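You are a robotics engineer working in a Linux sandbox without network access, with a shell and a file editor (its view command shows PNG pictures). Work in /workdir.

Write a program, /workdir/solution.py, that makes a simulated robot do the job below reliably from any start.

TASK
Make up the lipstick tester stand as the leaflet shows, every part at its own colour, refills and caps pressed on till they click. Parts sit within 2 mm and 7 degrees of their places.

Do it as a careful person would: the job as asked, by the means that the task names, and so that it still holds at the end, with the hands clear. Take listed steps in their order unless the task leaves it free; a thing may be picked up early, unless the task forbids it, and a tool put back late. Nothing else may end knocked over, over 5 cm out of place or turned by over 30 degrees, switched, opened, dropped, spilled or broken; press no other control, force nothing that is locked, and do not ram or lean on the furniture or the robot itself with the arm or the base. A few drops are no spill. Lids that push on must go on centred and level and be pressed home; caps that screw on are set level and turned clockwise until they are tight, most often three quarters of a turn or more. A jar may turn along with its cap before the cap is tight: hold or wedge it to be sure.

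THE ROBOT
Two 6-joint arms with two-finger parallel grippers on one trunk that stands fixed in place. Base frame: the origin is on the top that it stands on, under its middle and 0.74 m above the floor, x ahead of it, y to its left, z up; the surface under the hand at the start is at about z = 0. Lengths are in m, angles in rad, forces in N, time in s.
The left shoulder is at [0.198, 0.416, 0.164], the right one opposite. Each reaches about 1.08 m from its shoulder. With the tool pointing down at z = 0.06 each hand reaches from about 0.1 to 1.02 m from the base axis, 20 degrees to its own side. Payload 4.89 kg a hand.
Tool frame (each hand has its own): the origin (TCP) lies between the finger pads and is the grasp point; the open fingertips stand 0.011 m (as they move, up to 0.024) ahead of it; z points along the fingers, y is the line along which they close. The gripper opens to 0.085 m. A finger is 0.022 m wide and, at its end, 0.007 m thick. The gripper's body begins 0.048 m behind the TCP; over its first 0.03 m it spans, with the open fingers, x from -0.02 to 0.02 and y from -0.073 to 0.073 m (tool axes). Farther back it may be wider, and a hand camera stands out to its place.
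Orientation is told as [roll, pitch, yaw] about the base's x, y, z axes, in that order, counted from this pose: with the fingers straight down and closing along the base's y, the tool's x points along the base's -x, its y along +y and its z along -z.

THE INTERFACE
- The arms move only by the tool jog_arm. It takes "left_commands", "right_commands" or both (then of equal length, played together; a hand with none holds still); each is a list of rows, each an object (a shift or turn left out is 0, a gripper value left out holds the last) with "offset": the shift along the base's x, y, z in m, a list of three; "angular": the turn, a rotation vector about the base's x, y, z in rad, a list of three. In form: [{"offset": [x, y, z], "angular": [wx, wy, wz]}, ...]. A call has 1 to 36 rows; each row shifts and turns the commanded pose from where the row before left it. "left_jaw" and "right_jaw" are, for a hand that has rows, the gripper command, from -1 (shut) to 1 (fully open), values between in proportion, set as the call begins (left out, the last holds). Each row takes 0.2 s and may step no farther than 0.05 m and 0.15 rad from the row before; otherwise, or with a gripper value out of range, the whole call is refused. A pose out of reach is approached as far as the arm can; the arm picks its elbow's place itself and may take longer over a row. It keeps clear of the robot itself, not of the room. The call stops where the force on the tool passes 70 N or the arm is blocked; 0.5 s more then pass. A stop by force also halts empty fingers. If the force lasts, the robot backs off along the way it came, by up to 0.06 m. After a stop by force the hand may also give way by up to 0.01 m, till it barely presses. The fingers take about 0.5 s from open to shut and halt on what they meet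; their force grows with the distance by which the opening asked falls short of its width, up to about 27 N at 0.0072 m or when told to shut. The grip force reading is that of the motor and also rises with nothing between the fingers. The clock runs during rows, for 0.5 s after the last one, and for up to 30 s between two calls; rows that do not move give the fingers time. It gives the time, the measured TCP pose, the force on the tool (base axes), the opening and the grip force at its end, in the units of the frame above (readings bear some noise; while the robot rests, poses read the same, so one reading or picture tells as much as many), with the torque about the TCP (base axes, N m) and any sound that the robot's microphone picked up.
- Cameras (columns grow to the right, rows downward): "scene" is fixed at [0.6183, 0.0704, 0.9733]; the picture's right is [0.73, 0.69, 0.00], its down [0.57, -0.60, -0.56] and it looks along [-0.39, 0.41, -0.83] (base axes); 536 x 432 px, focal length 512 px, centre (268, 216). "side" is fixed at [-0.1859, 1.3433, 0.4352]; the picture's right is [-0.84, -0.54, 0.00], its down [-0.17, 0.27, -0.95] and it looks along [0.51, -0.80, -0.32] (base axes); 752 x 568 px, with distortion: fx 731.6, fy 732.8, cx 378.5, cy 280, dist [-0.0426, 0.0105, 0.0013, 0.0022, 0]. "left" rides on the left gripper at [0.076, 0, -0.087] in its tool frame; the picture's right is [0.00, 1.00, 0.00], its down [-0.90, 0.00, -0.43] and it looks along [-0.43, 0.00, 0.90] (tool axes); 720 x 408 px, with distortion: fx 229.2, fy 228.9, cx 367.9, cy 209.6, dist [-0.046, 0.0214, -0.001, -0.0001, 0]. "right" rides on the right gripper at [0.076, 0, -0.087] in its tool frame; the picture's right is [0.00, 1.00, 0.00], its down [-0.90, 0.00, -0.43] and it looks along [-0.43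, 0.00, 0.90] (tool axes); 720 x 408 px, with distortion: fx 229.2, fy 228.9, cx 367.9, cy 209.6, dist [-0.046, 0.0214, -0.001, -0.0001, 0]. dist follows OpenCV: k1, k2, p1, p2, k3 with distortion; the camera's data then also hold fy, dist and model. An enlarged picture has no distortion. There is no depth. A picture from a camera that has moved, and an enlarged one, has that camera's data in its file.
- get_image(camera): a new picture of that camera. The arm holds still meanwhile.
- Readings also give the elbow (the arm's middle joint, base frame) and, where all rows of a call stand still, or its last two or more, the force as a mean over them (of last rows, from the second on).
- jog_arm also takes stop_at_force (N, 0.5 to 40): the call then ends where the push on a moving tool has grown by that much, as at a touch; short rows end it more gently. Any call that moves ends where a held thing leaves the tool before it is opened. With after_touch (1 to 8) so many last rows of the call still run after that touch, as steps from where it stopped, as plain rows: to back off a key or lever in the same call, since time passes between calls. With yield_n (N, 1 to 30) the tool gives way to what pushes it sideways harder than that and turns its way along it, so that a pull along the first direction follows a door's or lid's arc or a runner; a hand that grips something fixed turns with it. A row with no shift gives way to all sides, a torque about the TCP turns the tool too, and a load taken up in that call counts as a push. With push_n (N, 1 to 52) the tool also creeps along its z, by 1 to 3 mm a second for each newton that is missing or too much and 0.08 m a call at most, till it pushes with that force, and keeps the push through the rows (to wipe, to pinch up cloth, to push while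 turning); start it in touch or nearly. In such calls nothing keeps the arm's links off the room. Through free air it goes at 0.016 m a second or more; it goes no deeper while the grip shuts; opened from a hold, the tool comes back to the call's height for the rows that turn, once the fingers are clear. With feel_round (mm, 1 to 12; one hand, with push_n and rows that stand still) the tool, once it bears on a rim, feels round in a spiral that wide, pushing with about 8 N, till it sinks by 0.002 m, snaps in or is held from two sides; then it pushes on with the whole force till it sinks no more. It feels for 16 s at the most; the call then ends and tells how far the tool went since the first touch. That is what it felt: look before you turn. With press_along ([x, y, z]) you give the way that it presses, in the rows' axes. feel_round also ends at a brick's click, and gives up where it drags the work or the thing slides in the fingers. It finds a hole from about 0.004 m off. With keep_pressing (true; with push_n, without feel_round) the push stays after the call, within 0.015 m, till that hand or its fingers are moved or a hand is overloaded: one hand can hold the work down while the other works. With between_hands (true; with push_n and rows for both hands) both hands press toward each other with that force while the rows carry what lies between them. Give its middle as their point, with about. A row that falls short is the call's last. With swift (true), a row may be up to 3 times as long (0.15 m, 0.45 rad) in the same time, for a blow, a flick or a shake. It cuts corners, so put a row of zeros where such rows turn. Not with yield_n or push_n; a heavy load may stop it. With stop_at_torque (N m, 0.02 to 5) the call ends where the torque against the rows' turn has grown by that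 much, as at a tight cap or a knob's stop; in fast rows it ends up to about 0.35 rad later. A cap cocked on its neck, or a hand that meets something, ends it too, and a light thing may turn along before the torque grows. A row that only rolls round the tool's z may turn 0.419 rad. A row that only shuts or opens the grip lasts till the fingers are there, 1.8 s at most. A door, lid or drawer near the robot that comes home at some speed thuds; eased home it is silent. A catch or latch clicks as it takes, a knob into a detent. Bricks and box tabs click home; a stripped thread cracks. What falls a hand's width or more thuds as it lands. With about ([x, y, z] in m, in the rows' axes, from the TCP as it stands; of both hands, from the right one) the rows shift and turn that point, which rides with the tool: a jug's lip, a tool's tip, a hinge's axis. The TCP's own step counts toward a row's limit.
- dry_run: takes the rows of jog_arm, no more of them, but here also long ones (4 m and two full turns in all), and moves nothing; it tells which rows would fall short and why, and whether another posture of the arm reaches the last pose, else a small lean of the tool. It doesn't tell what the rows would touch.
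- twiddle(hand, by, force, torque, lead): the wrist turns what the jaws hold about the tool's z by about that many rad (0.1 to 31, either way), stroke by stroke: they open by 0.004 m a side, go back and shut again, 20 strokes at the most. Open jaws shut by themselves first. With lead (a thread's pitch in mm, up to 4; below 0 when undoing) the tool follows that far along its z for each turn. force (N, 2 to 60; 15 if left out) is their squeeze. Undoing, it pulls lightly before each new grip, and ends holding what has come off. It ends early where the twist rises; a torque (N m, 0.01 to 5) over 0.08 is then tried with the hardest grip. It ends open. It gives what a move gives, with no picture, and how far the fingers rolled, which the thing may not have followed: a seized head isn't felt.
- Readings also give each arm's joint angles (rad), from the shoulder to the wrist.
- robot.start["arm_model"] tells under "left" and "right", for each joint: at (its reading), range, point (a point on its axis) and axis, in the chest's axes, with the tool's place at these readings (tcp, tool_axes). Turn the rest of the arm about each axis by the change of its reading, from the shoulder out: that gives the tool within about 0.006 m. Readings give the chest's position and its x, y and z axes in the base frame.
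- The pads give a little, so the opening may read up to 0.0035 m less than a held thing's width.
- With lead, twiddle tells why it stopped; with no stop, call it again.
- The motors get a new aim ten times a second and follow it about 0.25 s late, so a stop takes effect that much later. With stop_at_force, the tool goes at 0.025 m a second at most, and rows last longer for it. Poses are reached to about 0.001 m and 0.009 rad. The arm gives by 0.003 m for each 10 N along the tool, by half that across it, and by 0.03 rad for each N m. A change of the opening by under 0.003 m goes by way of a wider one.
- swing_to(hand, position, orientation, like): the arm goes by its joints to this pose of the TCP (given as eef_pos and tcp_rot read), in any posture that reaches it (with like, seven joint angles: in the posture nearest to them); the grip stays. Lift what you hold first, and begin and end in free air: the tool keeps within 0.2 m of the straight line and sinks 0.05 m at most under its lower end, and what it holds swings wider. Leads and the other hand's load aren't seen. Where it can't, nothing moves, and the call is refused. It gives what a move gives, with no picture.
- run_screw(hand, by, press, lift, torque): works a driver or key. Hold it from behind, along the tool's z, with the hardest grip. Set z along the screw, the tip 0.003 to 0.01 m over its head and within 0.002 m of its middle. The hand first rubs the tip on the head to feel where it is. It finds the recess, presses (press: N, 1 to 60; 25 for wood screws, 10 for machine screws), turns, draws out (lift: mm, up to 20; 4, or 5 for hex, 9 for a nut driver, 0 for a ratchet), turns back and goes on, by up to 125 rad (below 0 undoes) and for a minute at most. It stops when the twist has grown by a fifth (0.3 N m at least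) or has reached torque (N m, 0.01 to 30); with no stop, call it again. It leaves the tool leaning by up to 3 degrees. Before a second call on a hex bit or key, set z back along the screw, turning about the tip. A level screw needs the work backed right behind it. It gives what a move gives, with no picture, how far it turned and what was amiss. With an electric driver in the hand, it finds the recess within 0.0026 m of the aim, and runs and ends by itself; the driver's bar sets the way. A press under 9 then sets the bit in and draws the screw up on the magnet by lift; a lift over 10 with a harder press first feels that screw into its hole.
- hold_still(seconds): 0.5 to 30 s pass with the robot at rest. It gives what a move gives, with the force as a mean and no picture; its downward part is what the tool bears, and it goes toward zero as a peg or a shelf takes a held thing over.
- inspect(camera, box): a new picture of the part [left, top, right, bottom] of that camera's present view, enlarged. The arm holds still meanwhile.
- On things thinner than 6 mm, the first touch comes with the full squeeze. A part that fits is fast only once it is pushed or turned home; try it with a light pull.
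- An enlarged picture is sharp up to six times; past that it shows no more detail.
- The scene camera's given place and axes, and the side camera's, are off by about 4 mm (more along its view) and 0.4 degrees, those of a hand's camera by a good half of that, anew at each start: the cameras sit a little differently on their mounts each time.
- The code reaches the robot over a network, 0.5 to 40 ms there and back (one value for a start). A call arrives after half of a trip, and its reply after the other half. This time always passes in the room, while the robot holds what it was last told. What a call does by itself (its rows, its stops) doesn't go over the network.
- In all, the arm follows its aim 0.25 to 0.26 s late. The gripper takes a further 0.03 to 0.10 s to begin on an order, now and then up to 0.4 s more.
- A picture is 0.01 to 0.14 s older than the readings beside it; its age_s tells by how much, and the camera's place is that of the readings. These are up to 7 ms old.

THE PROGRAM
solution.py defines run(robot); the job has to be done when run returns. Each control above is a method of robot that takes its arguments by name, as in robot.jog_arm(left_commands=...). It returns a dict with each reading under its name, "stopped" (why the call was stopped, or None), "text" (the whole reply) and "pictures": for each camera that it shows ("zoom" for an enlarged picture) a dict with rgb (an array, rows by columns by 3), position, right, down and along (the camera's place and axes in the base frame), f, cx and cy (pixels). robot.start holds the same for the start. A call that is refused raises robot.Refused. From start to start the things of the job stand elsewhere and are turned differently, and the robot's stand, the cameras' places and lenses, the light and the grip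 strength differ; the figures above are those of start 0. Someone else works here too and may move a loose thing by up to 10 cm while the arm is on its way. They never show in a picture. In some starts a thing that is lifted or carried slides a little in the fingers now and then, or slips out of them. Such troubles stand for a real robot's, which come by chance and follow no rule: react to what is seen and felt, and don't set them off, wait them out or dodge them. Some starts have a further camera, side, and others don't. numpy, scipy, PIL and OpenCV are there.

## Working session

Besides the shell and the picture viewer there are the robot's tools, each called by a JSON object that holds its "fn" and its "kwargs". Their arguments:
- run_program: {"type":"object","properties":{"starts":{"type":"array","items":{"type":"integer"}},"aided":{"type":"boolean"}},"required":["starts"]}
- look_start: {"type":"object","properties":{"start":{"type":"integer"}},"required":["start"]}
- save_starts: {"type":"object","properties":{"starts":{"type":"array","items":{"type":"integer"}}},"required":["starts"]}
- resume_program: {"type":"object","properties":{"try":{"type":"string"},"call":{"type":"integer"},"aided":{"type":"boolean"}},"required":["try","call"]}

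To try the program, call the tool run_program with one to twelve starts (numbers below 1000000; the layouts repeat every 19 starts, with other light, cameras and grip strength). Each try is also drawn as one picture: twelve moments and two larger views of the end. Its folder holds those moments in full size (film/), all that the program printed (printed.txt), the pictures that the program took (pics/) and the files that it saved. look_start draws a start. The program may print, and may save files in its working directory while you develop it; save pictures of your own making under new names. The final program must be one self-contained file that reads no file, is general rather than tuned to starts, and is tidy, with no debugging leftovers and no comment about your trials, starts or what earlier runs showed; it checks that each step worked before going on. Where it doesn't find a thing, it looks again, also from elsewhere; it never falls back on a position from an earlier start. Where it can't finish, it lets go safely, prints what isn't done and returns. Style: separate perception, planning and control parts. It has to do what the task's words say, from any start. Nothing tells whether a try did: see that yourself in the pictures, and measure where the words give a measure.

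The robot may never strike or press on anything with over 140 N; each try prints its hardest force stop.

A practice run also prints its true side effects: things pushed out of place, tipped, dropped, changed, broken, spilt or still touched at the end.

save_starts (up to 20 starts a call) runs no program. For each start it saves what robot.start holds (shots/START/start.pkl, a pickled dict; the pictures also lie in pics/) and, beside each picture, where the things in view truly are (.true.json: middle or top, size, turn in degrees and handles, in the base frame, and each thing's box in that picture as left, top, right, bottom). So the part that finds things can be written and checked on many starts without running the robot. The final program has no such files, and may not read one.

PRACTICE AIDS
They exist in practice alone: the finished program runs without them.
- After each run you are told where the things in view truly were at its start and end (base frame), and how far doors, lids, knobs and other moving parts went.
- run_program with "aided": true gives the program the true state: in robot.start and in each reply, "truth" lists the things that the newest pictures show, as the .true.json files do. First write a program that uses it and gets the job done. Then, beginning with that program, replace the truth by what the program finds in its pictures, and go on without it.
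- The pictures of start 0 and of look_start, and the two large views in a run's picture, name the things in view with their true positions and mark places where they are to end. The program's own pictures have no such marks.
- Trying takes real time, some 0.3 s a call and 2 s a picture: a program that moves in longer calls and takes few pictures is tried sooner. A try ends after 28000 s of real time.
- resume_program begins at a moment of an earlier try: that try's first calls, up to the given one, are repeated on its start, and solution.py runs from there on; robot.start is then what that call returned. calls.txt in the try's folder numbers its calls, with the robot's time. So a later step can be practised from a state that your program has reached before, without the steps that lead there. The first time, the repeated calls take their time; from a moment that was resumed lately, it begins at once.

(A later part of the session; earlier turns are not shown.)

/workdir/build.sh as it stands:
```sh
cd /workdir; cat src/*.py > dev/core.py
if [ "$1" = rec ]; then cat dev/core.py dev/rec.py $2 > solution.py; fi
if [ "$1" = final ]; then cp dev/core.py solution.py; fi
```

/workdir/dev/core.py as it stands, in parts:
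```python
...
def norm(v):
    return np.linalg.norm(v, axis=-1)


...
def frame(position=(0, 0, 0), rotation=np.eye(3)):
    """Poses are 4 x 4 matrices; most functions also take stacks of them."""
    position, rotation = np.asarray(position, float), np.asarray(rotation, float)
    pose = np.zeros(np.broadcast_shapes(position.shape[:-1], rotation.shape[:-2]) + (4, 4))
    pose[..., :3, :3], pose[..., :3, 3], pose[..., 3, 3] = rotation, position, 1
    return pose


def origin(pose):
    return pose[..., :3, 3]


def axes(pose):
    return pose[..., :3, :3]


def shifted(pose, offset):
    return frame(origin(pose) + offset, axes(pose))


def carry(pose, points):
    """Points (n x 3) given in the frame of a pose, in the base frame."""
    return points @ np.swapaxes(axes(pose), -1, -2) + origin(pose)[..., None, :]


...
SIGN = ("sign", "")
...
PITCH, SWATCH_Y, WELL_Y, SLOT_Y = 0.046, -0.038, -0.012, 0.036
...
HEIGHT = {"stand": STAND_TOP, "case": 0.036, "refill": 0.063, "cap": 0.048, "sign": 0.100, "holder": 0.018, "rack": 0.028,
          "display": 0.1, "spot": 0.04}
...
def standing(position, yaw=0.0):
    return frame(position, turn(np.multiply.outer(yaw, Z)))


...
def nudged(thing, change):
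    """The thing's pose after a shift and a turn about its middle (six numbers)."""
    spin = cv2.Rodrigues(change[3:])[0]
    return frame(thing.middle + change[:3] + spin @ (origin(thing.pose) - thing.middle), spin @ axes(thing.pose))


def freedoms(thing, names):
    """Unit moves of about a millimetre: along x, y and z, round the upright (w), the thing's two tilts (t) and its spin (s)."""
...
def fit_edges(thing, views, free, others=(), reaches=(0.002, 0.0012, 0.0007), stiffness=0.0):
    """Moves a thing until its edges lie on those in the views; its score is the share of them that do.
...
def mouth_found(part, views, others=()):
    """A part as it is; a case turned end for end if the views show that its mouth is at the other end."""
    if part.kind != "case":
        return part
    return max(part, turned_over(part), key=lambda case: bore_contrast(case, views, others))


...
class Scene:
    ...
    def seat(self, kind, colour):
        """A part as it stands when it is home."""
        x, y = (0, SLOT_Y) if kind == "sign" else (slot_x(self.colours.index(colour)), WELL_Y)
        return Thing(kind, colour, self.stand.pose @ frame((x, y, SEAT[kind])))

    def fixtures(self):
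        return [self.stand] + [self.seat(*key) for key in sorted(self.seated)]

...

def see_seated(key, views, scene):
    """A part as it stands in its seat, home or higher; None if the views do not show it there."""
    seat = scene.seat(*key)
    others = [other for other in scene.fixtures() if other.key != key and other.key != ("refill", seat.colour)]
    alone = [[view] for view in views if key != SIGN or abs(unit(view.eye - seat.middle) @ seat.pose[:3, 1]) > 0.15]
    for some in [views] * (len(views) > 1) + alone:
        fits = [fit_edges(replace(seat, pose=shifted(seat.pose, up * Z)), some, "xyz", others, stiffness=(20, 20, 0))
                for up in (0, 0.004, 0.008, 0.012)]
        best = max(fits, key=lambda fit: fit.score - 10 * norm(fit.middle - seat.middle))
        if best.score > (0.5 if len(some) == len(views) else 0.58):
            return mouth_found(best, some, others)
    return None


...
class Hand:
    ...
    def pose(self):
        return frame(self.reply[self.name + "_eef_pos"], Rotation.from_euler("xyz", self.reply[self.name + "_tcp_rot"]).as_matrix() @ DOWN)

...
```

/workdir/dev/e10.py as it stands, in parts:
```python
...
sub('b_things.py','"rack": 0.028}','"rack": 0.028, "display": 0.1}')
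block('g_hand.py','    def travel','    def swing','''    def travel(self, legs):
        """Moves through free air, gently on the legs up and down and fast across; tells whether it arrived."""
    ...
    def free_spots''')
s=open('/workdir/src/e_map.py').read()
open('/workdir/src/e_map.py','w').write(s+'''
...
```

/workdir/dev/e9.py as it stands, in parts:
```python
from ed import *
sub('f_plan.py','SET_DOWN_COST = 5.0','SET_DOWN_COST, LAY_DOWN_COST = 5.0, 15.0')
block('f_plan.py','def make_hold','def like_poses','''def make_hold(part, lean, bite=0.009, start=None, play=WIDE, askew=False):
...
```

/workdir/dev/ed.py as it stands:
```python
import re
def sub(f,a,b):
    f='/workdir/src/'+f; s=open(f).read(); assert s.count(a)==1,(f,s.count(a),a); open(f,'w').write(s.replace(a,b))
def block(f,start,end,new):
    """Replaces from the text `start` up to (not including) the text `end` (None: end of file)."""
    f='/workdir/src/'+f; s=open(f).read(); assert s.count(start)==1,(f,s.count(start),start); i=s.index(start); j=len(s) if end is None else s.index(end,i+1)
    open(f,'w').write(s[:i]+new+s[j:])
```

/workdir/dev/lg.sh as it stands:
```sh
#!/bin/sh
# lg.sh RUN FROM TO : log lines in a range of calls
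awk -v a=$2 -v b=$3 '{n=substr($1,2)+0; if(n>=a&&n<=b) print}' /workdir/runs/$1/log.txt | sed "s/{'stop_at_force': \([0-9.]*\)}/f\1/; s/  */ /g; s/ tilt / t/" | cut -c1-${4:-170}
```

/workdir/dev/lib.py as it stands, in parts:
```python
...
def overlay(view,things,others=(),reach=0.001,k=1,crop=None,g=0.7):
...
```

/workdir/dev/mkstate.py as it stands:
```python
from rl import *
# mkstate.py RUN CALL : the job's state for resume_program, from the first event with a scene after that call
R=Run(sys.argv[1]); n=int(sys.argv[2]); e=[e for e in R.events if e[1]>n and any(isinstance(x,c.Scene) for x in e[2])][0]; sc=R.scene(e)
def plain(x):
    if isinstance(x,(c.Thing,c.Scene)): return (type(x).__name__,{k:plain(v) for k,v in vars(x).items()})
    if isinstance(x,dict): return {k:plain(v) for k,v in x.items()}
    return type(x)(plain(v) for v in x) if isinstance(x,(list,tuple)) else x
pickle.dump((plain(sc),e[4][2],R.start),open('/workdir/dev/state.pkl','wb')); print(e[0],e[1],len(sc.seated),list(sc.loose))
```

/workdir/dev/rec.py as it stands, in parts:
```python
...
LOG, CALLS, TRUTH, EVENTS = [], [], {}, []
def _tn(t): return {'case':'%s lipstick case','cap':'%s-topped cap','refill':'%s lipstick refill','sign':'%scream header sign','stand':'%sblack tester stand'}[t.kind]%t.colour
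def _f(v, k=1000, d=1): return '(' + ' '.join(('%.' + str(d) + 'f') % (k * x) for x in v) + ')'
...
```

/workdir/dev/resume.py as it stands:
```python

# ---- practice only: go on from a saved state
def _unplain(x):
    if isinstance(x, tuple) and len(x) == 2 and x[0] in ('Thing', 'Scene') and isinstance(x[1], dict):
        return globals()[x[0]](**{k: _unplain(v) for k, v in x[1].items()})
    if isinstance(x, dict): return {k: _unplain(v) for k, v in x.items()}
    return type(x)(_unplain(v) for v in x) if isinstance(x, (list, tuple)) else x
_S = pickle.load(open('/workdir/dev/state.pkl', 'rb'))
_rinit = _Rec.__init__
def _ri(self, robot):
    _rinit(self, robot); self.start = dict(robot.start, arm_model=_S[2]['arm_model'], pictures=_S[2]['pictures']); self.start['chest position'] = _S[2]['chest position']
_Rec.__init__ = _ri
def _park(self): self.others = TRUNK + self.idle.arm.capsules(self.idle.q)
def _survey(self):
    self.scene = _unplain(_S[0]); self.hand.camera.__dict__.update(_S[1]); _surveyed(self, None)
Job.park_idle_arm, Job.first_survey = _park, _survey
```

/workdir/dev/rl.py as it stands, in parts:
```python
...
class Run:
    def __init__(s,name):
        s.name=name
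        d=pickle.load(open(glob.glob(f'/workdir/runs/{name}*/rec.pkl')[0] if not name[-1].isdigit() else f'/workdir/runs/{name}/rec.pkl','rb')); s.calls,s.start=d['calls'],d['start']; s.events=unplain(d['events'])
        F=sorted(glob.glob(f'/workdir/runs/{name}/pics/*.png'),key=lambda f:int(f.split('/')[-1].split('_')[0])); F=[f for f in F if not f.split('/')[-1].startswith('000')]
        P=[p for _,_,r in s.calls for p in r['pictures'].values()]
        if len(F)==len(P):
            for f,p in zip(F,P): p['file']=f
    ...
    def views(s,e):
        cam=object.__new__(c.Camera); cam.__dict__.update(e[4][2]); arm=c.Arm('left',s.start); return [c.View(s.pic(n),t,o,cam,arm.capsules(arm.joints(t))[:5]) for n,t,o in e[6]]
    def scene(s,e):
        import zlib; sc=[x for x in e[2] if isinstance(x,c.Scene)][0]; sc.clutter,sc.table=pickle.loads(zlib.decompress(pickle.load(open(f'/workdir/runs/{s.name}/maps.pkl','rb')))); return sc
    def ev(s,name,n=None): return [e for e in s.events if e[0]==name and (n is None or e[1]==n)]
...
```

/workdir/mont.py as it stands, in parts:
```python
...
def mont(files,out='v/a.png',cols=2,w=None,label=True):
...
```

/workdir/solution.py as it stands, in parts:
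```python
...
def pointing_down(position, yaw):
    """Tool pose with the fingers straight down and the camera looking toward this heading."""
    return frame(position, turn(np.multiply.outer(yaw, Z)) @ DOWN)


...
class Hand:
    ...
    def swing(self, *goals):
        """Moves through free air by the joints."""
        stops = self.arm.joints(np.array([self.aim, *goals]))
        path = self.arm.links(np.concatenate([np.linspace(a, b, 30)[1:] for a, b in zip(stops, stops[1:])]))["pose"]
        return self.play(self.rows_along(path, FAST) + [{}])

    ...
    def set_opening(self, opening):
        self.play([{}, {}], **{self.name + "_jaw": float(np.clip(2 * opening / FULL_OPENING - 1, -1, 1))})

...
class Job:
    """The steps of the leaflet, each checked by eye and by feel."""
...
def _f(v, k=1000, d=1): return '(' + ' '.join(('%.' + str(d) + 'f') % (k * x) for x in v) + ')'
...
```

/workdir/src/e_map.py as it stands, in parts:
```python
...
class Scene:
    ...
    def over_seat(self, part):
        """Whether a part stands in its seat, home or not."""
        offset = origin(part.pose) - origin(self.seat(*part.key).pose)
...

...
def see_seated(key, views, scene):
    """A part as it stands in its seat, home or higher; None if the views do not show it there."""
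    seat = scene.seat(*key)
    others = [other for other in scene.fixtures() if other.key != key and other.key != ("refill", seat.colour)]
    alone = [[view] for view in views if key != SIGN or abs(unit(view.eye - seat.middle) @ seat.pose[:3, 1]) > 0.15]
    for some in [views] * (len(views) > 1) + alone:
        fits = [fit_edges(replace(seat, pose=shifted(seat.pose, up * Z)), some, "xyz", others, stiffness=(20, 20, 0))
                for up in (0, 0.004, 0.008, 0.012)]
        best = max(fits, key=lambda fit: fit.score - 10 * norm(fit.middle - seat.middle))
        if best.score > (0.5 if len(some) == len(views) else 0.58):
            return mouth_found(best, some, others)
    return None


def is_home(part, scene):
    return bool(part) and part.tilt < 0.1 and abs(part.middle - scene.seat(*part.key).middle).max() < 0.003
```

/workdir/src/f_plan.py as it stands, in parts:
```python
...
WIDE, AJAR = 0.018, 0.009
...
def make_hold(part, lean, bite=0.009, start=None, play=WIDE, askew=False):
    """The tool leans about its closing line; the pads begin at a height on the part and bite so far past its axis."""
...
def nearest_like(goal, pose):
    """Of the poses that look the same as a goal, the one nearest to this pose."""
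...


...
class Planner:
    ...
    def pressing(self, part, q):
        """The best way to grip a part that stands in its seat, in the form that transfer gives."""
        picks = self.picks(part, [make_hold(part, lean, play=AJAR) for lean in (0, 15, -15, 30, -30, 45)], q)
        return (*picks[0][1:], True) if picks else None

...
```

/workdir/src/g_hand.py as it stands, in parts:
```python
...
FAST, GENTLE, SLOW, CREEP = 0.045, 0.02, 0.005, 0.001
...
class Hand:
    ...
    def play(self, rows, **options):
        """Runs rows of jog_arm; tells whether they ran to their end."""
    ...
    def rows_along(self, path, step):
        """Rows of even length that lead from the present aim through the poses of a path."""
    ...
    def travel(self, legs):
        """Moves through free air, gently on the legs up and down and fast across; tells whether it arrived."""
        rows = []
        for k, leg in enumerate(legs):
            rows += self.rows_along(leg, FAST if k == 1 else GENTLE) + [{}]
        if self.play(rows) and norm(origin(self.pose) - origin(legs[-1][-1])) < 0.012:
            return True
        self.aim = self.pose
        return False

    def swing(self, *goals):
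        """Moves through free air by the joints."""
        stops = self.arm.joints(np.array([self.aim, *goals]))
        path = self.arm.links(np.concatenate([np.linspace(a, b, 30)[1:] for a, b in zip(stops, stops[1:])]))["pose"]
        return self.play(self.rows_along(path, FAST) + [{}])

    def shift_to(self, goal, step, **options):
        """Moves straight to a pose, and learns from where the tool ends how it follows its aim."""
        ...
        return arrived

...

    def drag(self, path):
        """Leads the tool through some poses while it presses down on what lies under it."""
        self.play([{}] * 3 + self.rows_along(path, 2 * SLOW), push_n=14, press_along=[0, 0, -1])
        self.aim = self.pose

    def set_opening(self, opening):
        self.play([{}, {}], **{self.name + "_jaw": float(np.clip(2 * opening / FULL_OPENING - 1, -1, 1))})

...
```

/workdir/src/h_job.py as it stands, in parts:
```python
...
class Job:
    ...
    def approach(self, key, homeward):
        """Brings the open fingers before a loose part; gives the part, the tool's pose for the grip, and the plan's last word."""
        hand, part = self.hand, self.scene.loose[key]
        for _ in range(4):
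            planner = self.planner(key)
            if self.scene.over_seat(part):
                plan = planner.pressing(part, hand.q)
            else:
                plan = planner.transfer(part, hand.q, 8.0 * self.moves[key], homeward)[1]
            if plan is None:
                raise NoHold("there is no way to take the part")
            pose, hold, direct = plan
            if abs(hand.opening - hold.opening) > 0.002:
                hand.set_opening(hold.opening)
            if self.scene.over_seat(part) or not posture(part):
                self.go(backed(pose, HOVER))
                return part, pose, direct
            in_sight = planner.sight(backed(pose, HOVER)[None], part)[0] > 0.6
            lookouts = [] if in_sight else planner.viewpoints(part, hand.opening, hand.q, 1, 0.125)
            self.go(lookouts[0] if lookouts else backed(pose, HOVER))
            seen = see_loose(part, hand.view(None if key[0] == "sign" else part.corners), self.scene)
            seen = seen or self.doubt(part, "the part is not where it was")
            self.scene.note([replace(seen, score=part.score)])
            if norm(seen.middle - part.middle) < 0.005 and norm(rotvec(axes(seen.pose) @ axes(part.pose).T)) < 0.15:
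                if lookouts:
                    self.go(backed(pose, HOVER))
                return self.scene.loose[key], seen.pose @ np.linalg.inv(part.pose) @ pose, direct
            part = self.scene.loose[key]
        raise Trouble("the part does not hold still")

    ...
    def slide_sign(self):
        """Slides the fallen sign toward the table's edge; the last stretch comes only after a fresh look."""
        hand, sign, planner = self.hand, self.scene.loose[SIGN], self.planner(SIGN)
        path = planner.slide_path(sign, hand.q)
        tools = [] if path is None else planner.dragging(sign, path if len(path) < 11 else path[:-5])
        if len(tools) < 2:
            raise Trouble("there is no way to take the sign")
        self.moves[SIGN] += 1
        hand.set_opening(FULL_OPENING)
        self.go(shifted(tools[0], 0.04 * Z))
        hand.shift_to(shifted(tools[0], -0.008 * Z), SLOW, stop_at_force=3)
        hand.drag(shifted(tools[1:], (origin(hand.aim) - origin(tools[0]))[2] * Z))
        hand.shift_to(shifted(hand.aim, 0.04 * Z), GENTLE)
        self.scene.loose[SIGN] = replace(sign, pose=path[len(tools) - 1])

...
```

```bash
cd /workdir/dev; export OMP_NUM_THREADS=1; cat > g10.py <<'E'
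from rl import *
from core import *
import os
for d in sorted(glob.glob('/workdir/runs/0*_start*')):
    n=d.split('/')[-1]
    if not os.path.exists(d+'/rec.pkl') or n<sys.argv[1]: continue
    R=Run(n); E=[e for e in R.ev('see_seated') if e[2][0]==SIGN and len(e)>6 and len(e[6])>1]
    for e in E:
        T=e[5].get('cream header sign'); S=e[5].get('black tester stand')
        if not T: continue
        off=carry(np.linalg.inv(standing(S['centre'],np.radians(S['yaw']))),np.array([T['centre']]))[0]-(0,SLOT_Y,0.049)
        V=R.views(e); sc=R.scene(e); seat=sc.seat(*SIGN); oth=[o for o in sc.fixtures() if o.key!=SIGN]
        mv=0.001*np.array([np.r_[seat.pose[:3,0],0*X],np.r_[seat.pose[:3,1],0*X],np.r_[Z,0*X],np.r_[seat.pose[:3,1],-seat.pose[:3,0]/0.05]])
        fits=[fit_edges(replace(seat,pose=nudged(seat,k*mv[3])),V,mv,oth,stiffness=(5,20,0,0)) for k in(0,-2.5,2.5)]; f=max(fits,key=lambda f:f.score)
        print(n,e[1],'true off',np.round(1e3*off,1),'tilt',T['tilt'],'| old %.2f'%(e[3].score if e[3] else 0),'new %.2f'%f.score,np.round(1e3*(f.middle-seat.middle)@axes(seat.pose),1),'tilt %.1f'%np.degrees(f.tilt),flush=True)
E
python g10.py 010; sh lg.sh 020_start11 417 445 190
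```

```text
013_start0 325 true off [-0.4  0.1  0. ] tilt 0 | old 0.86 new 0.86 [ 0.  -0.   0.1] tilt 0.0
013_start1 341 true off [ 0.1 -0.7  0. ] tilt 0 | old 0.80 new 0.80 [ 0.1  0.2 -0.7] tilt 0.4
013_start1 398 true off [ 0.1 -0.7  0. ] tilt 0 | old 0.77 new 0.77 [ 0.2 -0.  -0.6] tilt 0.2
013_start1 432 true off [ 0.1 -0.7  0. ] tilt 0 | old 0.78 new 0.77 [ 0.3 -0.  -0.6] tilt 0.2
013_start12 402 true off [-0.  -0.3  0. ] tilt 0 | old 0.79 new 0.78 [-0.9 -0.1  0.5] tilt 0.0
013_start6 336 true off [-0.5  0.1  0. ] tilt 0 | old 0.87 new 0.86 [-0.7  0.2 -0.5] tilt 0.2
016_start21 721 true off [1.2 0.8 0. ] tilt 0 | old 0.75 new 0.73 [ 0.8 -0.2  0.4] tilt 0.0
016_start28 713 true off [-78.  164.8   0. ] tilt 9 | old 0.00 new 0.24 [-0.1  0.6 -0.1] tilt 0.0
016_start28 762 true off [-9.8 -0.6  7. ] tilt 6 | old 0.00 new 0.42 [ 0.4 -0.  -0.4] tilt 0.5
016_start28 776 true off [-9.8 -0.6  7. ] tilt 6 | old 0.00 new 0.40 [-0.1 -0.2 -0.4] tilt 0.1
016_start28 833 true off [-10.  -3.   7.] tilt 7 | old 0.00 new 0.39 [ 0.7 -2.6 -0.4] tilt 3.5
016_start28 847 true off [-10.  -3.   7.] tilt 7 | old 0.00 new 0.49 [ 0.4 -2.8  0.4] tilt 3.6
016_start28 898 true off [-10.  -3.   7.] tilt 7 | old 0.00 new 0.39 [ 0.2 -2.7  0.4] tilt 3.6
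016_start28 912 true off [-10.  -3.   7.] tilt 7 | old 0.00 new 0.46 [ 0.2 -2.9 -0.4] tilt 3.4
016_start28 964 true off [-10.  -3.   7.] tilt 7 | old 0.00 new 0.42 [ 0.1 -2.5  0. ] tilt 3.7
016_start28 984 true off [-10.  -3.   7.] tilt 7 | old 0.00 new 0.39 [ 0.1 -2.3 -1.3] tilt 2.8
016_start28 1040 true off [-10.  -3.   7.] tilt 7 | old 0.00 new 0.39 [-0.3 -2.6 -0.3] tilt 3.4
016_start28 1054 true off [-10.  -3.   7.] tilt 7 | old 0.00 new 0.50 [ 0.2 -2.9 -0.4] tilt 3.3
016_start28 1106 true off [-10.  -3.   7.] tilt 7 | old 0.00 new 0.41 [-0.1 -2.5 -0.1] tilt 3.8
016_start28 1120 true off [-10.  -3.   7.] tilt 7 | old 0.00 new 0.47 [ 0.3 -2.9  0.2] tilt 3.5
016_start28 1163 true off [-10.  -3.   7.] tilt 7 | old 0.00 new 0.41 [-0.7 -2.6  0.1] tilt 3.5
016_start7 632 true off [-1.4  0.   0. ] tilt 0 | old 0.91 new 0.91 [-0.8  0.3  0. ] tilt 0.2
020_start10 375 true off [-0.4  0.1  0. ] tilt 0 | old 0.87 new 0.88 [-0.8 -0.1 -0. ] tilt 0.1
020_start10 381 true off [-0.4  0.1  0. ] tilt 0 | old 0.80 new 0.79 [-0.2 -0.1 -0.2] tilt 0.1
020_start11 442 true off [ 0.4 -2.5  0. ] tilt 3 | old 0.62 new 0.82 [ 0.4 -1.8 -1.2] tilt 3.0
020_start11 448 true off [ 0.4 -2.5  0. ] tilt 3 | old 0.00 new 0.79 [ 0.6 -2.2  0.1] tilt 2.8
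020_start11 480 true off [ 0.4 -2.5  0. ] tilt 3 | old 0.60 new 0.76 [ 0.6 -2.2  0.1] tilt 3.1
020_start11 486 true off [ 0.4 -2.5  0. ] tilt 3 | old 0.00 new 0.77 [ 0.5 -2.2  0.1] tilt 3.0
020_start11 518 true off [ 1.3 -2.8  0. ] tilt 4 | old 0.64 new 0.81 [ 0.7 -2.5 -0.2] tilt 3.6
020_start11 524 true off [ 1.3 -2.8  0. ] tilt 4 | old 0.00 new 0.81 [ 0.6 -2.7  0.1] tilt 3.5
020_start2 384 true off [1.  0.1 0. ] tilt 0 | old 0.87 new 0.86 [0.9 0.3 0. ] tilt 0.1
020_start2 390 true off [1.  0.1 0. ] tilt 0 | old 0.95 new 0.94 [0.7 0.2 0.7] tilt 0.1
020_start3 388 true off [ 0.1 -0.1  0. ] tilt 0 | old 0.84 new 0.88 [-0.1  0.1  0.2] tilt 0.3
020_start3 394 true off [ 0.1 -0.1  0. ] tilt 0 | old 0.87 new 0.87 [-0.2  0.  -0.4] tilt 0.1
#417 782s find_fallen_sign 4 views sign 0.75 err (-0.2 -0.6 0.0) t90/90 at (0.301 0.960 0.002) up 165
#417 782s transfer c4.1 lean -15 doubt 1.0 direct True
#422 799s jog f4 (261.0 1029.4 -3.8) F (-0.2 -0.4 0.4) w21.8 
#423 800s jog f4 (268.4 1025.4 -3.6) F (0.0 0.4 -0.1) w21.8 
#425 803s line_up 
#427 810s see_held sign s0.94 d(-0.0 -0.1 0.2) a(0.0 0.0 0.0) err (0.2 -0.0 1.2) t1/1
#427 810s see_stand stand s0.91 d(0.4 0.6 0.0) a(0.0 0.0 -0.1) err (0.2 0.6 0.0) t0/0
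#429 815s jog f4 (240.8 597.4 125.1) F (-0.4 -0.3 -0.4) w3.8 
#430 815s see_held sign s0.95 d(-0.0 0.1 0.1) a(0.0 0.0 -0.0) err (0.6 -0.4 0.5) t0/0
#430 815s see_stand same
#431 816s press_home 
#432 817s jog f5 (240.7 598.0 123.7) F (-0.5 0.3 -0.9) w3.8 STOP 3 touch 
#432 817s release 
#436 821s see_stand same
#436 821s see_seated 1 None
#436 821s stand_views 
#442 835s see_stand stand s0.96 d(-0.2 -0.1 0.0) a(0.0 0.0 0.1) err (-0.0 0.5 0.0) t0/0
#442 835s see_stand stand s0.90 d(-0.1 -0.4 0.0) a(0.0 0.0 0.2) err (0.0 0.2 0.0) t0/0
#442 835s see_stand stand s0.95 d(-0.6 -0.2 0.0) a(0.0 0.0 0.1) err (-0.4 0.4 0.0) t0/0
#442 835s see_seated 3 sign s0.62 d(0.1 0.8 -1.0) a(0.0 0.0 0.0) err (-2.1 -0.3 -1.0) t0/3
#442 835s review 
#442 835s stand_views 
```

```bash
cd /workdir/dev; export OMP_NUM_THREADS=1; sh lg.sh 020_start11 448 520 190 | grep -v 'see_stand\|cap s0'; python - <<'E'
from rl import *
R=Run('020_start11')
for k in range(428,436):
    n,a,r=R.calls[k-1]; print(k,n,{x:y for x,y in a.items() if 'commands' not in x},len(a.get('left_commands',[])),np.round(np.sum([x.get('offset',[0,0,0]) for x in a.get('left_commands',[{}])],0),4),r['left_eef_pos'],r['left_tcp_rot'],r['left_force'],r['left_joint angles'],r['stopped'])
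E
```

```text
#448 848s see_seated 3 None
#448 848s bring_home [('sign', '')]
#448 848s search [('sign', '')]
#456 864s locate_stand stand s0.87 d(0.4 0.0 0.0) a(0.0 0.0 0.0) err (0.0 0.4 0.0) t0/0
#456 864s find_parts 
#456 864s find_sign sign 0.25 err (-0.2 0.9 -7.0) t0/3
#456 864s find_fallen_sign 4 views sign 0.78 err (-0.2 0.2 -0.2) t3/3 at (0.223 0.652 0.062) up 16
#456 864s leads (0.220 0.651) (-0.058 0.841) (-0.013 0.847) (0.023 0.839) (0.033 0.876) | true [([0.223, 0.652, 0.062], 3)]
#464 886s find_fallen_sign 4 views sign 0.78 err (-0.4 0.4 -0.1) t3/3 at (0.223 0.652 0.062) up 18
#467 894s jog f4 (228.5 647.8 119.8) F (-0.4 0.6 1.0) w12.5 
#468 896s jog f4 (226.7 649.6 112.5) F (0.3 -0.4 -0.2) w12.5 
#469 897s press_home 
#470 898s jog f5 (226.7 649.5 112.4) F (0.0 -0.2 0.8) w3.6 STOP 3 touch 
#470 898s release 
#474 902s see_seated 1 None
#474 902s stand_views 
#480 915s see_seated 3 sign s0.60 d(-0.1 1.0 -1.2) a(0.0 0.0 0.0) err (-2.3 -0.1 -1.2) t0/3
#480 915s review 
#480 915s stand_views 
#486 928s see_seated 3 None
#486 928s bring_home [('sign', '')]
#486 928s search [('sign', '')]
#494 944s locate_stand stand s0.87 d(0.0 -0.1 -0.0) a(0.0 0.0 -0.0) err (-0.2 0.4 0.0) t0/0
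#494 944s find_parts 
#494 944s find_sign sign 0.28 err (-4.2 -1.8 -7.0) t0/3
#494 944s find_fallen_sign 4 views sign 0.80 err (-0.3 0.1 0.1) t3/3 at (0.223 0.652 0.062) up 17
#494 944s leads (0.220 0.651) (-0.058 0.839) (-0.008 0.847) (0.024 0.836) (0.033 0.878) | true [([0.223, 0.652, 0.062], 3)]
#502 963s find_fallen_sign 4 views sign 0.76 err (-0.4 0.5 -0.0) t3/3 at (0.223 0.652 0.062) up 17
#505 972s jog f4 (228.5 647.9 119.8) F (0.0 -0.4 -0.3) w12.7 
#506 974s jog f4 (227.2 649.7 111.9) F (0.0 0.2 -0.4) w12.7 
#507 975s press_home 
#508 976s jog f5 (227.3 649.9 111.9) F (0.1 -0.3 0.4) w4.2 STOP 3 touch 
#508 976s release 
#512 980s see_seated 1 None
#512 980s stand_views 
#518 993s see_seated 3 sign s0.64 d(0.0 1.2 -2.0) a(0.0 0.0 0.0) err (-2.2 -0.9 -2.0) t0/4
#518 993s review 
#518 993s stand_views 
428 jog_arm {} 1 [0.0004 0.0008 0.    ] [0.2407, 0.5986, 0.2063] [0.002, -0.253, 1.89] [0.5, -0.4, -1.1] [-1.154, -0.77, 0.0, 2.463, 1.881, 1.74, 0.721] None
429 jog_arm {'stop_at_force': 4} 17 [ 0.      0.     -0.0811] [0.2408, 0.5974, 0.1251] [0.0, -0.251, 1.894] [-0.4, -0.3, -0.4] [-1.154, -0.684, 0.0, 2.655, 2.157, 1.738, 0.724] NoneTraceback (most recent call last):
  File "<stdin>", line 4, in <module>
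KeyError: 'left_eef_pos'
```

```bash
cd /workdir/dev; export OMP_NUM_THREADS=1; python - <<'E'
from rl import *
R=Run('020_start11')
for k in (431,432,433,434,469,470,471):
    n,a,r=R.calls[k-1]; print(k,n,{x:y for x,y in a.items() if 'commands' not in x},len(a.get('left_commands',[])),np.round(np.sum([x.get('offset',[0,0,0]) for x in a.get('left_commands',[{}])],0),4),r['left_eef_pos'],r['left_tcp_rot'],r['left_force'],r['left_torque'],r['left_gripper_width'],r['stopped'],r['time'])
E
for r in 020_start2 020_start3 020_start10 013_start0 013_start6 013_start12 016_start7; do sh lg.sh $r 0 2000 150 | grep -B3 -A2 'press_home' | tail -6 | grep jog; echo; done
```

```text
431 jog_arm {} 3 [ 0.    -0.    -0.005] [0.2408, 0.5978, 0.124] [0.002, -0.25, 1.896] [-0.1, -0.7, 7.6] [-0.17, 0.08, 0.04] 0.0038 None 816.2
432 jog_arm {'stop_at_force': 5} 26 [ 0.     0.    -0.025] [0.2407, 0.598, 0.1237] [0.002, -0.253, 1.896] [-0.5, 0.3, -0.9] [0.05, 0.03, 0.01] 0.0038 stopped in row 3 (left hand): the force on the tool changed by as much as was asked; the commanded pose now lies on the row's line, as far along as the tool got 817.2
433 jog_arm {'left_jaw': -0.6941176470588235} 2 [0 0 0] [0.24, 0.5971, 0.1236] [0.002, -0.253, 1.896] [1.0, 0.4, 0.3] [-0.03, 0.02, 0.04] 0.0125 None 818.8
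434 jog_arm {} 4 [0.    0.    0.015] [0.2399, 0.5973, 0.1385] [0.002, -0.253, 1.896] [-0.2, -0.1, -0.4] [0.02, 0.02, -0.02] 0.0125 None 820.1
469 jog_arm {'left_jaw': -1.0} 2 [0 0 0] [0.2266, 0.6495, 0.1124] [0.056, -0.267, 1.878] [0.5, 0.1, 0.3] [-0.03, -0.01, 0.02] 0.0036 None 897.0
470 jog_arm {'stop_at_force': 5} 8 [ 0.     0.    -0.008] [0.2267, 0.6495, 0.1124] [0.056, -0.267, 1.878] [0.0, -0.2, 0.8] [0.02, 0.0, 0.0] 0.0036 stopped in row 3 (left hand): the force on the tool changed by as much as was asked; the commanded pose now lies on the row's line, as far along as the tool got 898.1
471 jog_arm {'left_jaw': -0.6941176470588235} 2 [0 0 0] [0.2267, 0.6495, 0.1123] [0.056, -0.267, 1.878] [0.9, 0.3, -0.1] [0.01, 0.01, -0.01] 0.0127 None 899.3
#371 669s jog f4 (210.0 726.9 127.1) F (0.0 -0.8 -1.4) w4.0 
#374 674s jog f5 (210.6 727.0 112.7) F (0.9 0.0 0.4) w4.0 STOP 14 touch 

#375 683s jog f4 (244.3 646.5 126.8) F (0.2 -0.4 -1.4) w4.0 
#378 688s jog f5 (245.0 646.3 112.3) F (-0.1 -0.4 0.8) w4.0 STOP 12 touch 

#362 636s jog f4 (215.3 679.2 129.7) F (-0.2 0.8 0.9) w4.2 
#365 641s jog f5 (215.0 679.4 110.4) F (-0.1 0.4 1.0) w4.2 STOP 18 touch 

#312 520s jog f4 (326.9 568.3 133.1) F (-0.1 -0.5 -0.8) w4.1 
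#315 526s jog f5 (327.1 569.0 112.2) F (0.9 0.0 1.0) w4.1 STOP 20 touch 

#322 530s jog f4 (253.2 588.5 133.4) F (0.6 -0.1 -0.8) w4.3 
#325 536s jog f5 (253.5 589.5 111.6) F (0.3 0.7 0.9) w4.3 STOP 20 touch 

#389 719s jog f4 (303.6 532.4 132.6) F (-0.4 0.8 -0.6) w4.1 
#392 725s jog f5 (302.7 533.1 111.4) F (0.6 -0.1 1.0) w4.1 STOP 19 touch 

#619 1123s jog f4 (285.7 666.3 132.1) F (-0.1 0.1 -1.0) w4.0 
#622 1128s jog f5 (285.1 666.2 111.9) F (0.3 -0.5 -1.1) w4.0 STOP 16 touch 
```

```bash
cd /workdir/dev; export OMP_NUM_THREADS=1; python - <<'E'
from ed import *
block('g_hand.py','    def drag(self','    def set_opening','''    def drag(self, path):
        """Leads the tool through some poses while it presses down on what lies under it, and lifts it off."""
        self.play([{}] * 3 + self.rows_along(path, 2 * SLOW), push_n=14, press_along=[0, 0, -1])
        self.play([{"offset": [0, 0, GENTLE]}] * 2 + [{}])
        self.aim = self.pose

''')
sub('h_job.py','''        hand.shift_to(shifted(hand.aim, 0.04 * Z), GENTLE)
        self.scene.loose[SIGN]''','''        self.scene.loose[SIGN]''')
block('g_hand.py','        if self.play(rows) and norm(origin','    def swing','''        miss = norm(origin(self.pose) - origin(self.aim)) if self.play(rows) else np.inf
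        if miss > 0.003:
            self.aim = self.pose
        return miss < 0.012

''')
block('e_map.py','    for some in [views] * (len(views) > 1) + alone:','def is_home','''    moves = np.r_[freedoms(seat, "xyz"), [0.001 * np.r_[seat.pose[:3, 1], -2 * seat.pose[:3, 0] / HEIGHT["sign"]]]][:3 + (key == SIGN)]
    starts = [up * moves[2] for up in (0, 4, 8, 12)] + [lean * move for move in moves[3:] for lean in (-2.5, 2.5)]
    for some in [views] * (len(views) > 1) + alone:
        fits = [fit_edges(replace(seat, pose=nudged(seat, start)), some, moves, others, stiffness=(20, 20, 0, 0.3)[:len(moves)]) for start in starts]
        best = max(fits, key=lambda fit: fit.score - 10 * norm(fit.middle - seat.middle))
        if best.score > (0.5 if len(some) == len(views) else 0.58):
            return mouth_found(best, some, others)
    return None


''')
sub('e_map.py',"return bool(part) and part.tilt < 0.1 and abs(","return bool(part) and part.tilt < 0.033 and abs(")
sub('f_plan.py',"make_hold(part, lean, play=AJAR) for lean in (0, 15, -15, 30, -30, 45)], q)","make_hold(part, lean, play=WIDE if part.key == SIGN else AJAR) for lean in (0, 15, -15, 30, -30, 45)], q)")
sub('h_job.py','''            if self.scene.over_seat(part):
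                plan =''','''            if self.scene.over_seat(part):
                seat = self.scene.seat(*key)
                part = replace(part, pose=shifted(nearest_like(seat, part.pose), (origin(part.pose) - origin(seat.pose)) * Z))
                plan =''')
E
grep -n "is_home\|over_seat" ../src/*.py | cut -c1-170
```

```text
../src/e_map.py:94:    def over_seat(self, part):
../src/e_map.py:329:def is_home(part, scene):
../src/h_job.py:147:            if not is_home(seen, self.scene) and self.doubts[key, "review"] < 2:
../src/h_job.py:205:            if self.scene.over_seat(part):
../src/h_job.py:216:            if self.scene.over_seat(part) or not posture(part):
../src/h_job.py:346:        if not is_home(seen, scene):
../src/h_job.py:348:        if not is_home(seen, scene) and self.doubts[key, "release"] < 2:
../src/h_job.py:400:        if self.scene.over_seat(self.held):
```

```bash
cd /workdir/dev; export OMP_NUM_THREADS=1; python - <<'E'
from ed import *
block('g_hand.py','        if arrived and step <= SLOW and norm(origin','        return arrived\n','''        miss = origin(self.pose) - origin(goal)
        if arrived and step <= SLOW and norm(self.force) < 4:
            self.aim = frame(origin(goal) + (0.3 if norm(miss) < 0.003 else 1) * miss, axes(self.pose))
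''')
E
cd ..; sh build.sh; cd dev; python mkstate.py 020_start11 443; cd ..; sh build.sh rec dev/resume.py; sed -n 440,444p runs/020_start11/calls.txt | cut -c1-100
```

```text
see_stand 448 13 []
440 827.5 s inspect
441 835.1 s jog_arm
442 835.1 s inspect
443 837.4 s jog_arm
444 837.4 s inspect
```

{"fn": "resume_program", "kwargs": {"try": "020_start11", "call": 442, "aided": true}}

```text
start 11: the program ran to its end; ended at 1106 s after 117 calls; force stops 4, the hardest at 79 N; side effects: none; picture: runs/021_start11/film.png
truly, at the start (base frame, m): black tester stand middle [0.254, 0.664, 0.013], turned 109.0 degrees; red lipstick case middle [0.393, 0.678, 0.018], turned -98.0 degrees; orange lipstick case middle [0.135, 0.574, 0.018], turned -136.0 degrees; pink lipstick case middle [0.449, 0.701, 0.018], turned 105.0 degrees; purple lipstick case middle [0.302, 0.492, 0.018], turned -44.0 degrees; cream header sign middle [0.462, 0.314, 0.055], turned -87.0 degrees; red lipstick refill middle [0.171, 0.239, 0.031], turned -154.0 degrees; red-topped cap middle [0.5, 0.873, 0.024], turned 125.0 degrees; orange lipstick refill middle [0.376, 0.52, 0.031], turned 57.0 degrees; orange-topped cap middle [0.328, 0.826, 0.024], turned -25.0 degrees; pink lipstick refill middle [0.301, 0.204, 0.031], turned 38.0 degrees; pink-topped cap middle [0.257, 0.856, 0.024], turned -74.0 degrees; purple lipstick refill middle [0.284, 0.344, 0.039], turned -90.0 degrees; purple-topped cap middle [0.373, 0.806, 0.024], turned -162.0 degrees; spray pump middle [0.355, 0.13, 0.057], turned -90.0 degrees; leaflet middle [0.639, 0.025, 0.133], turned -90.0 degrees
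truly, at the end (base frame, m): black tester stand middle [0.256, 0.663, 0.013], turned 108.0 degrees; red lipstick case middle [0.289, 0.601, 0.03], turned -72.0 degrees; orange lipstick case middle [0.275, 0.645, 0.03], turned -72.0 degrees; pink lipstick case middle [0.261, 0.689, 0.03], turned -161.0 degrees; purple lipstick case middle [0.247, 0.731, 0.03], turned 18.0 degrees; cream header sign middle [0.222, 0.651, 0.062], turned -72.0 degrees; red lipstick refill middle [0.289, 0.601, 0.059], turned 178.0 degrees; red-topped cap middle [0.289, 0.601, 0.074], turned 99.0 degrees; orange lipstick refill middle [0.275, 0.645, 0.059], turned 91.0 degrees; orange-topped cap middle [0.275, 0.645, 0.074], turned -36.0 degrees; pink lipstick refill middle [0.261, 0.689, 0.059], turned 57.0 degrees; pink-topped cap middle [0.261, 0.689, 0.074], turned 4.0 degrees; purple lipstick refill middle [0.247, 0.731, 0.059], turned 109.0 degrees; purple-topped cap middle [0.247, 0.732, 0.075], turned -101.0 degrees; leaflet middle [0.617, 0.617, 0.133], turned -90.0 degrees; refill holder middle [0.26, 0.32, 0.014], turned -90.0 degrees
#22 878s TROUBLE there is no way to take the part
#43 936s TROUBLE there is no way to take the part
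#65 993s TROUBLE there is no way to take the part
The tester stand is made up.
#117 1106s end cpu 61 rss 237
```

```bash
cd /workdir/dev; sh lg.sh 021_start11 0 200 170 | grep -v 'see_stand\|cap s0\|find_parts\|leads\|find_sign' | head -70; grep -n -i 'stop\|force' ../runs/021_start11/calls.txt | head
```

```text
#0 0s review 
#0 0s stand_views 
#6 840s see_seated 3 None
#6 840s bring_home [('sign', '')]
#6 840s search [('sign', '')]
#14 857s locate_stand stand s0.87 d(0.1 0.1 0.0) a(0.0 0.0 -0.0) err (-0.0 0.4 0.0) t0/0
#14 857s find_fallen_sign 4 views sign 0.86 err (-0.1 0.3 -0.1) t105/105 at (0.194 0.610 0.021) up 179
#22 878s find_fallen_sign 4 views sign 0.89 err (-0.3 0.2 -0.2) t106/105 at (0.194 0.610 0.021) up 179
#22 878s transfer cinf
#22 878s TROUBLE there is no way to take the part
#22 878s slide_sign 
#25 894s jog f3 (188.6 605.6 39.4) F (0.5 0.9 1.3) w85.0 STOP 10 touch 
#26 898s jog {'push_n': 14, 'press_along': [0, 0, -1]} (124.3 674.0 30.2) F (-1.4 0.5 4.6) w86.1 STOP 21 the force on the tool passed its limit at 70 N (the readings are 
#27 899s bring_home [('sign', '')]
#27 899s search [('sign', '')]
#35 914s locate_stand stand s0.88 d(-0.3 -0.4 0.0) a(0.0 0.0 0.0) err (-0.3 0.0 0.0) t0/0
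#35 914s find_fallen_sign 4 views sign 0.35 err (104.2 8.3 34.2) t41/106 at (0.240 0.692 0.050) up 28
#43 936s find_fallen_sign 4 views sign 0.84 err (0.4 0.4 -0.4) t106/106 at (0.136 0.684 0.016) up -176
#43 936s transfer cinf
#43 936s TROUBLE there is no way to take the part
#43 936s slide_sign 
#46 953s jog f3 (137.6 685.3 32.3) F (-0.8 0.8 0.7) w85.0 STOP 10 touch 
#47 960s jog {'push_n': 14, 'press_along': [0, 0, -1]} (213.3 895.7 12.7) F (-3.2 -1.7 13.6) w87.7 
#48 962s jog {'push_n': 14, 'press_along': [0, 0, -1]} (241.0 923.2 12.4) F (-3.8 -2.6 13.8) w87.7 
#49 963s jog {} (242.1 923.3 23.6) F (-0.2 -0.1 -1.1) w84.5 STOP 3 the held thing left the tool 
#49 963s bring_home [('sign', '')]
#49 963s search [('sign', '')]
#57 975s locate_stand stand s0.88 d(1.3 0.4 0.0) a(0.0 0.0 -0.7) err (0.0 -0.6 0.0) t0/0
#57 975s find_fallen_sign 4 views sign 0.87 err (0.2 -0.4 0.0) t90/90 at (0.236 0.901 0.002) up 157
#65 993s find_fallen_sign 4 views sign 0.83 err (0.2 -0.4 0.0) t90/90 at (0.236 0.901 0.002) up 157
#65 993s transfer cinf
#65 993s TROUBLE there is no way to take the part
#65 993s slide_sign 
#68 1008s jog f3 (237.3 900.2 14.8) F (0.6 0.1 2.1) w84.9 STOP 10 touch 
#69 1010s jog {'push_n': 14, 'press_along': [0, 0, -1]} (300.9 960.1 14.6) F (-3.4 -2.6 15.7) w85.8 
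#70 1012s bring_home [('sign', '')]
#70 1012s search [('sign', '')]
#78 1026s locate_stand stand s0.78 d(0.2 -0.4 0.0) a(0.0 0.0 0.0) err (0.2 -1.1 0.0) t0/0
#78 1026s find_fallen_sign 4 views sign 0.84 err (0.2 -0.4 -0.0) t90/90 at (0.300 0.960 0.002) up 165
#86 1039s find_fallen_sign 4 views sign 0.74 err (0.1 -0.6 -0.0) t90/90 at (0.300 0.959 0.002) up 165
#86 1039s transfer c4.4 lean -15 doubt 1.0 direct True
#90 1053s jog f4 (258.4 1031.3 1.2) F (0.1 0.9 0.0) w21.6 
#91 1055s jog f4 (265.4 1026.3 1.6) F (0.4 0.2 0.0) w21.6 
#93 1057s line_up 
#96 1068s see_held sign s0.94 d(-0.2 0.0 0.3) a(-0.1 -0.0 0.0) err (-0.7 -0.6 1.0) t0/0
#98 1073s jog f4 (205.1 705.0 135.2) F (0.7 -0.3 -0.2) w4.0 
#99 1073s see_held sign s0.95 d(0.0 0.2 0.1) a(-0.0 -0.0 0.0) err (0.0 0.3 0.7) t0/0
#100 1074s press_home 
#101 1079s jog f5 (204.4 704.0 113.4) F (0.2 -0.3 -0.3) w4.0 STOP 19 touch 
#101 1079s release 
#105 1082s see_seated 1 None
#105 1082s stand_views 
#111 1094s see_seated 3 sign s0.83 d(0.0 -0.5 0.3) a(-0.0 0.2 0.0) err (-0.2 -0.0 0.3) t0/0
#111 1094s review 
#111 1094s stand_views 
#117 1106s see_seated 3 sign s0.72 d(-0.1 -0.6 0.1) a(0.0 -0.1 -0.0) err (-0.4 -0.2 0.1) t0/0
#117 1106s end cpu 61 rss 237
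```

```bash
cd /workdir/dev; export OMP_NUM_THREADS=1; python - <<'E'
from rl import *
R=Run('021_start11')
for k in (25,26):
    n,a,r=R.calls[k-1]; print(k,n,len(a.get('left_commands',[])),r['left_eef_pos'],r['left_tcp_rot'],r['left_force'],r['left_torque'],r['left_joint angles'],r['stopped'])
a=R.calls[25][1]['left_commands']; print(np.round(1e3*np.cumsum([x.get('offset',[0,0,0]) for x in a],0)[2:24:3]).tolist(), np.round(57*np.cumsum([x.get('angular',[0,0,0]) for x in a],0)[2:24:3,2]))
ims=[]
for k in (22,43):
    e=R.ev('find_fallen_sign',k)[0]; ims+=[overlay(v,[e[3]]) for v in R.views(e)[:2]]
mont(ims,'/workdir/v/a.png',2,w=560)
E
```

```text
25 jog_arm 10 [0.1886, 0.6056, 0.0394] [-0.005, 0.351, 0.513] [0.5, 0.9, 1.3] [-0.07, -0.01, -0.01] [-1.307, -0.218, 0.0, 2.611, 2.138, 1.813, -0.763] stopped in row 10 (left hand): the force on the tool changed by as much as was asked; the commanded pose now lies on the row's line, as far along as the tool got
26 jog_arm 36 [0.1243, 0.674, 0.0302] [-0.007, 0.344, 0.778] [-1.4, 0.5, 4.6] [0.0, -0.04, -0.01] [-1.613, -0.082, 0.0, 2.548, 2.224, 1.819, -0.801] stopped in row 21 (left hand): the force on the tool passed its limit at 70 N (the readings are from after the stop); the commanded pose is now the measured one
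[[0.0, 0.0, 0.0], [-17.0, -14.0, 0.0], [-28.0, -17.0, 0.0], [-47.0, 5.0, 0.0], [-54.0, 32.0, 0.0], [-59.0, 60.0, 0.0], [-75.0, 78.0, 0.0], [-86.0, 88.0, 0.0]] [ 0.  6. 15. 15. 15. 15. 11. -1.]
```

View /workdir/v/a.png

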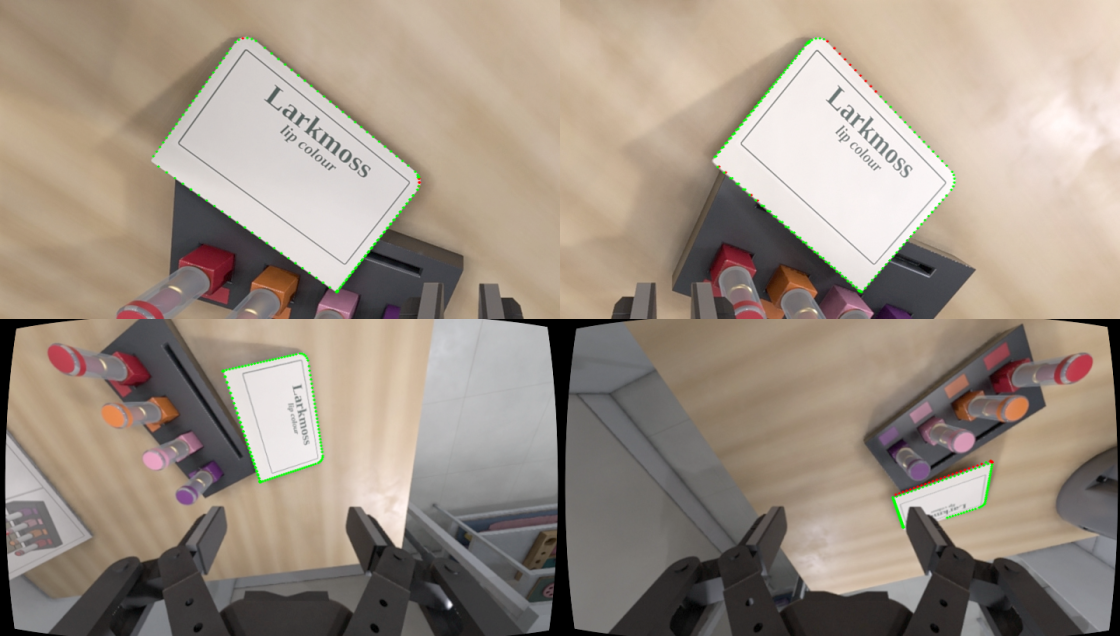

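```bash
cd /workdir; cat > dev/x1.py <<'E'

def _work(self):
    h = self.hand; print(_f(origin(h.pose)))
    h.swing(pointing_down(np.array([0.36, 0.42, 0.24]), 0.0)); h.swing(pointing_down(np.array([0.2, 0.87, 0.24]), 0.0)); h.set_opening(0.085)
    h.shift_to(pointing_down(np.array([0.2, 0.87, 0.05]), 0.0), GENTLE); h.shift_to(shifted(h.aim, -0.06 * Z), SLOW, stop_at_force=3)
    for f in (35, 25):
        t = h.reply['time']
        try: h.play([{}] * 3 + [{'offset': [0.01, 0, 0]}] * 4, push_n=14, press_along=[0, 0, -1], stop_at_force=f); print(_f(origin(h.pose)), _f(h.force, 1), h.reply['stopped'], h.reply['time'] - t)
        except h.robot.Refused as e: print('refused', e)
    h.play([{'offset': [0, 0, 0.02]}] * 3)
Job.work = _work
E
sh build.sh rec "dev/x1.py"; grep -c . solution.py
```

```text
2064
```

{"fn": "resume_program", "kwargs": {"try": "020_start11", "call": 2, "aided": true}}

```text
start 11: the program ran to its end; ended at 6 s after 0 calls; force stops 0; side effects: none; picture: runs/022_start11/film.png
truly, at the start (base frame, m): black tester stand middle [0.254, 0.664, 0.013], turned 109.0 degrees; red lipstick case middle [0.393, 0.678, 0.018], turned -98.0 degrees; orange lipstick case middle [0.135, 0.574, 0.018], turned -136.0 degrees; pink lipstick case middle [0.449, 0.701, 0.018], turned 105.0 degrees; purple lipstick case middle [0.302, 0.492, 0.018], turned -44.0 degrees; cream header sign middle [0.462, 0.314, 0.055], turned -87.0 degrees; red lipstick refill middle [0.171, 0.239, 0.031], turned -154.0 degrees; red-topped cap middle [0.5, 0.873, 0.024], turned 125.0 degrees; orange lipstick refill middle [0.376, 0.52, 0.031], turned 57.0 degrees; orange-topped cap middle [0.328, 0.826, 0.024], turned -25.0 degrees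; pink lipstick refill middle [0.301, 0.204, 0.031], turned 38.0 degrees; pink-topped cap middle [0.257, 0.856, 0.024], turned -74.0 degrees; purple lipstick refill middle [0.284, 0.344, 0.039], turned -90.0 degrees; purple-topped cap middle [0.373, 0.806, 0.024], turned -162.0 degrees; spray pump middle [0.355, 0.13, 0.057], turned -90.0 degrees; leaflet middle [0.639, 0.025, 0.133], turned -90.0 degrees
truly, at the end (base frame, m): black tester stand middle [0.254, 0.664, 0.013], turned 109.0 degrees; red lipstick case middle [0.393, 0.678, 0.018], turned -98.0 degrees; orange lipstick case middle [0.135, 0.574, 0.018], turned -136.0 degrees; pink lipstick case middle [0.449, 0.701, 0.018], turned 105.0 degrees; purple lipstick case middle [0.302, 0.492, 0.018], turned -44.0 degrees; cream header sign middle [0.462, 0.314, 0.055], turned -87.0 degrees; red lipstick refill middle [0.171, 0.239, 0.031], turned -154.0 degrees; red-topped cap middle [0.5, 0.873, 0.024], turned 125.0 degrees; orange lipstick refill middle [0.376, 0.52, 0.031], turned 57.0 degrees; orange-topped cap middle [0.328, 0.826, 0.024], turned -25.0 degrees; pink lipstick refill middle [0.301, 0.204, 0.031], turned 38.0 degrees; pink-topped cap middle [0.257, 0.856, 0.024], turned -74.0 degrees; purple lipstick refill middle [0.284, 0.344, 0.039], turned -90.0 degrees; purple-topped cap middle [0.373, 0.806, 0.024], turned -162.0 degrees
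Traceback (most recent call last):
  File "solution.py", line 2447, in run
    try: _run(_Rec(robot))
         ~~~~^^^^^^^^^^^^^
  File "solution.py", line 2376, in run
    job = Job(robot)
  File "solution.py", line 1953, in __init__
    self.hand, self.idle = Hand(robot, "left"), Hand(robot, "right")
                           ~~~~^^^^^^^^^^^^^^^
  File "solution.py", line 1840, in __init__
    self.camera = Camera(robot.start["pictures"][name], self.pose)
                         ~~~~~~~~~~~~~~~~~~~~~~~^^^^^^
KeyError: 'left'

#0 0s end cpu 0 rss 93
```

```bash
cd /workdir; sh build.sh rec "dev/resume.py dev/x1.py"
```

```text
(no output)
```

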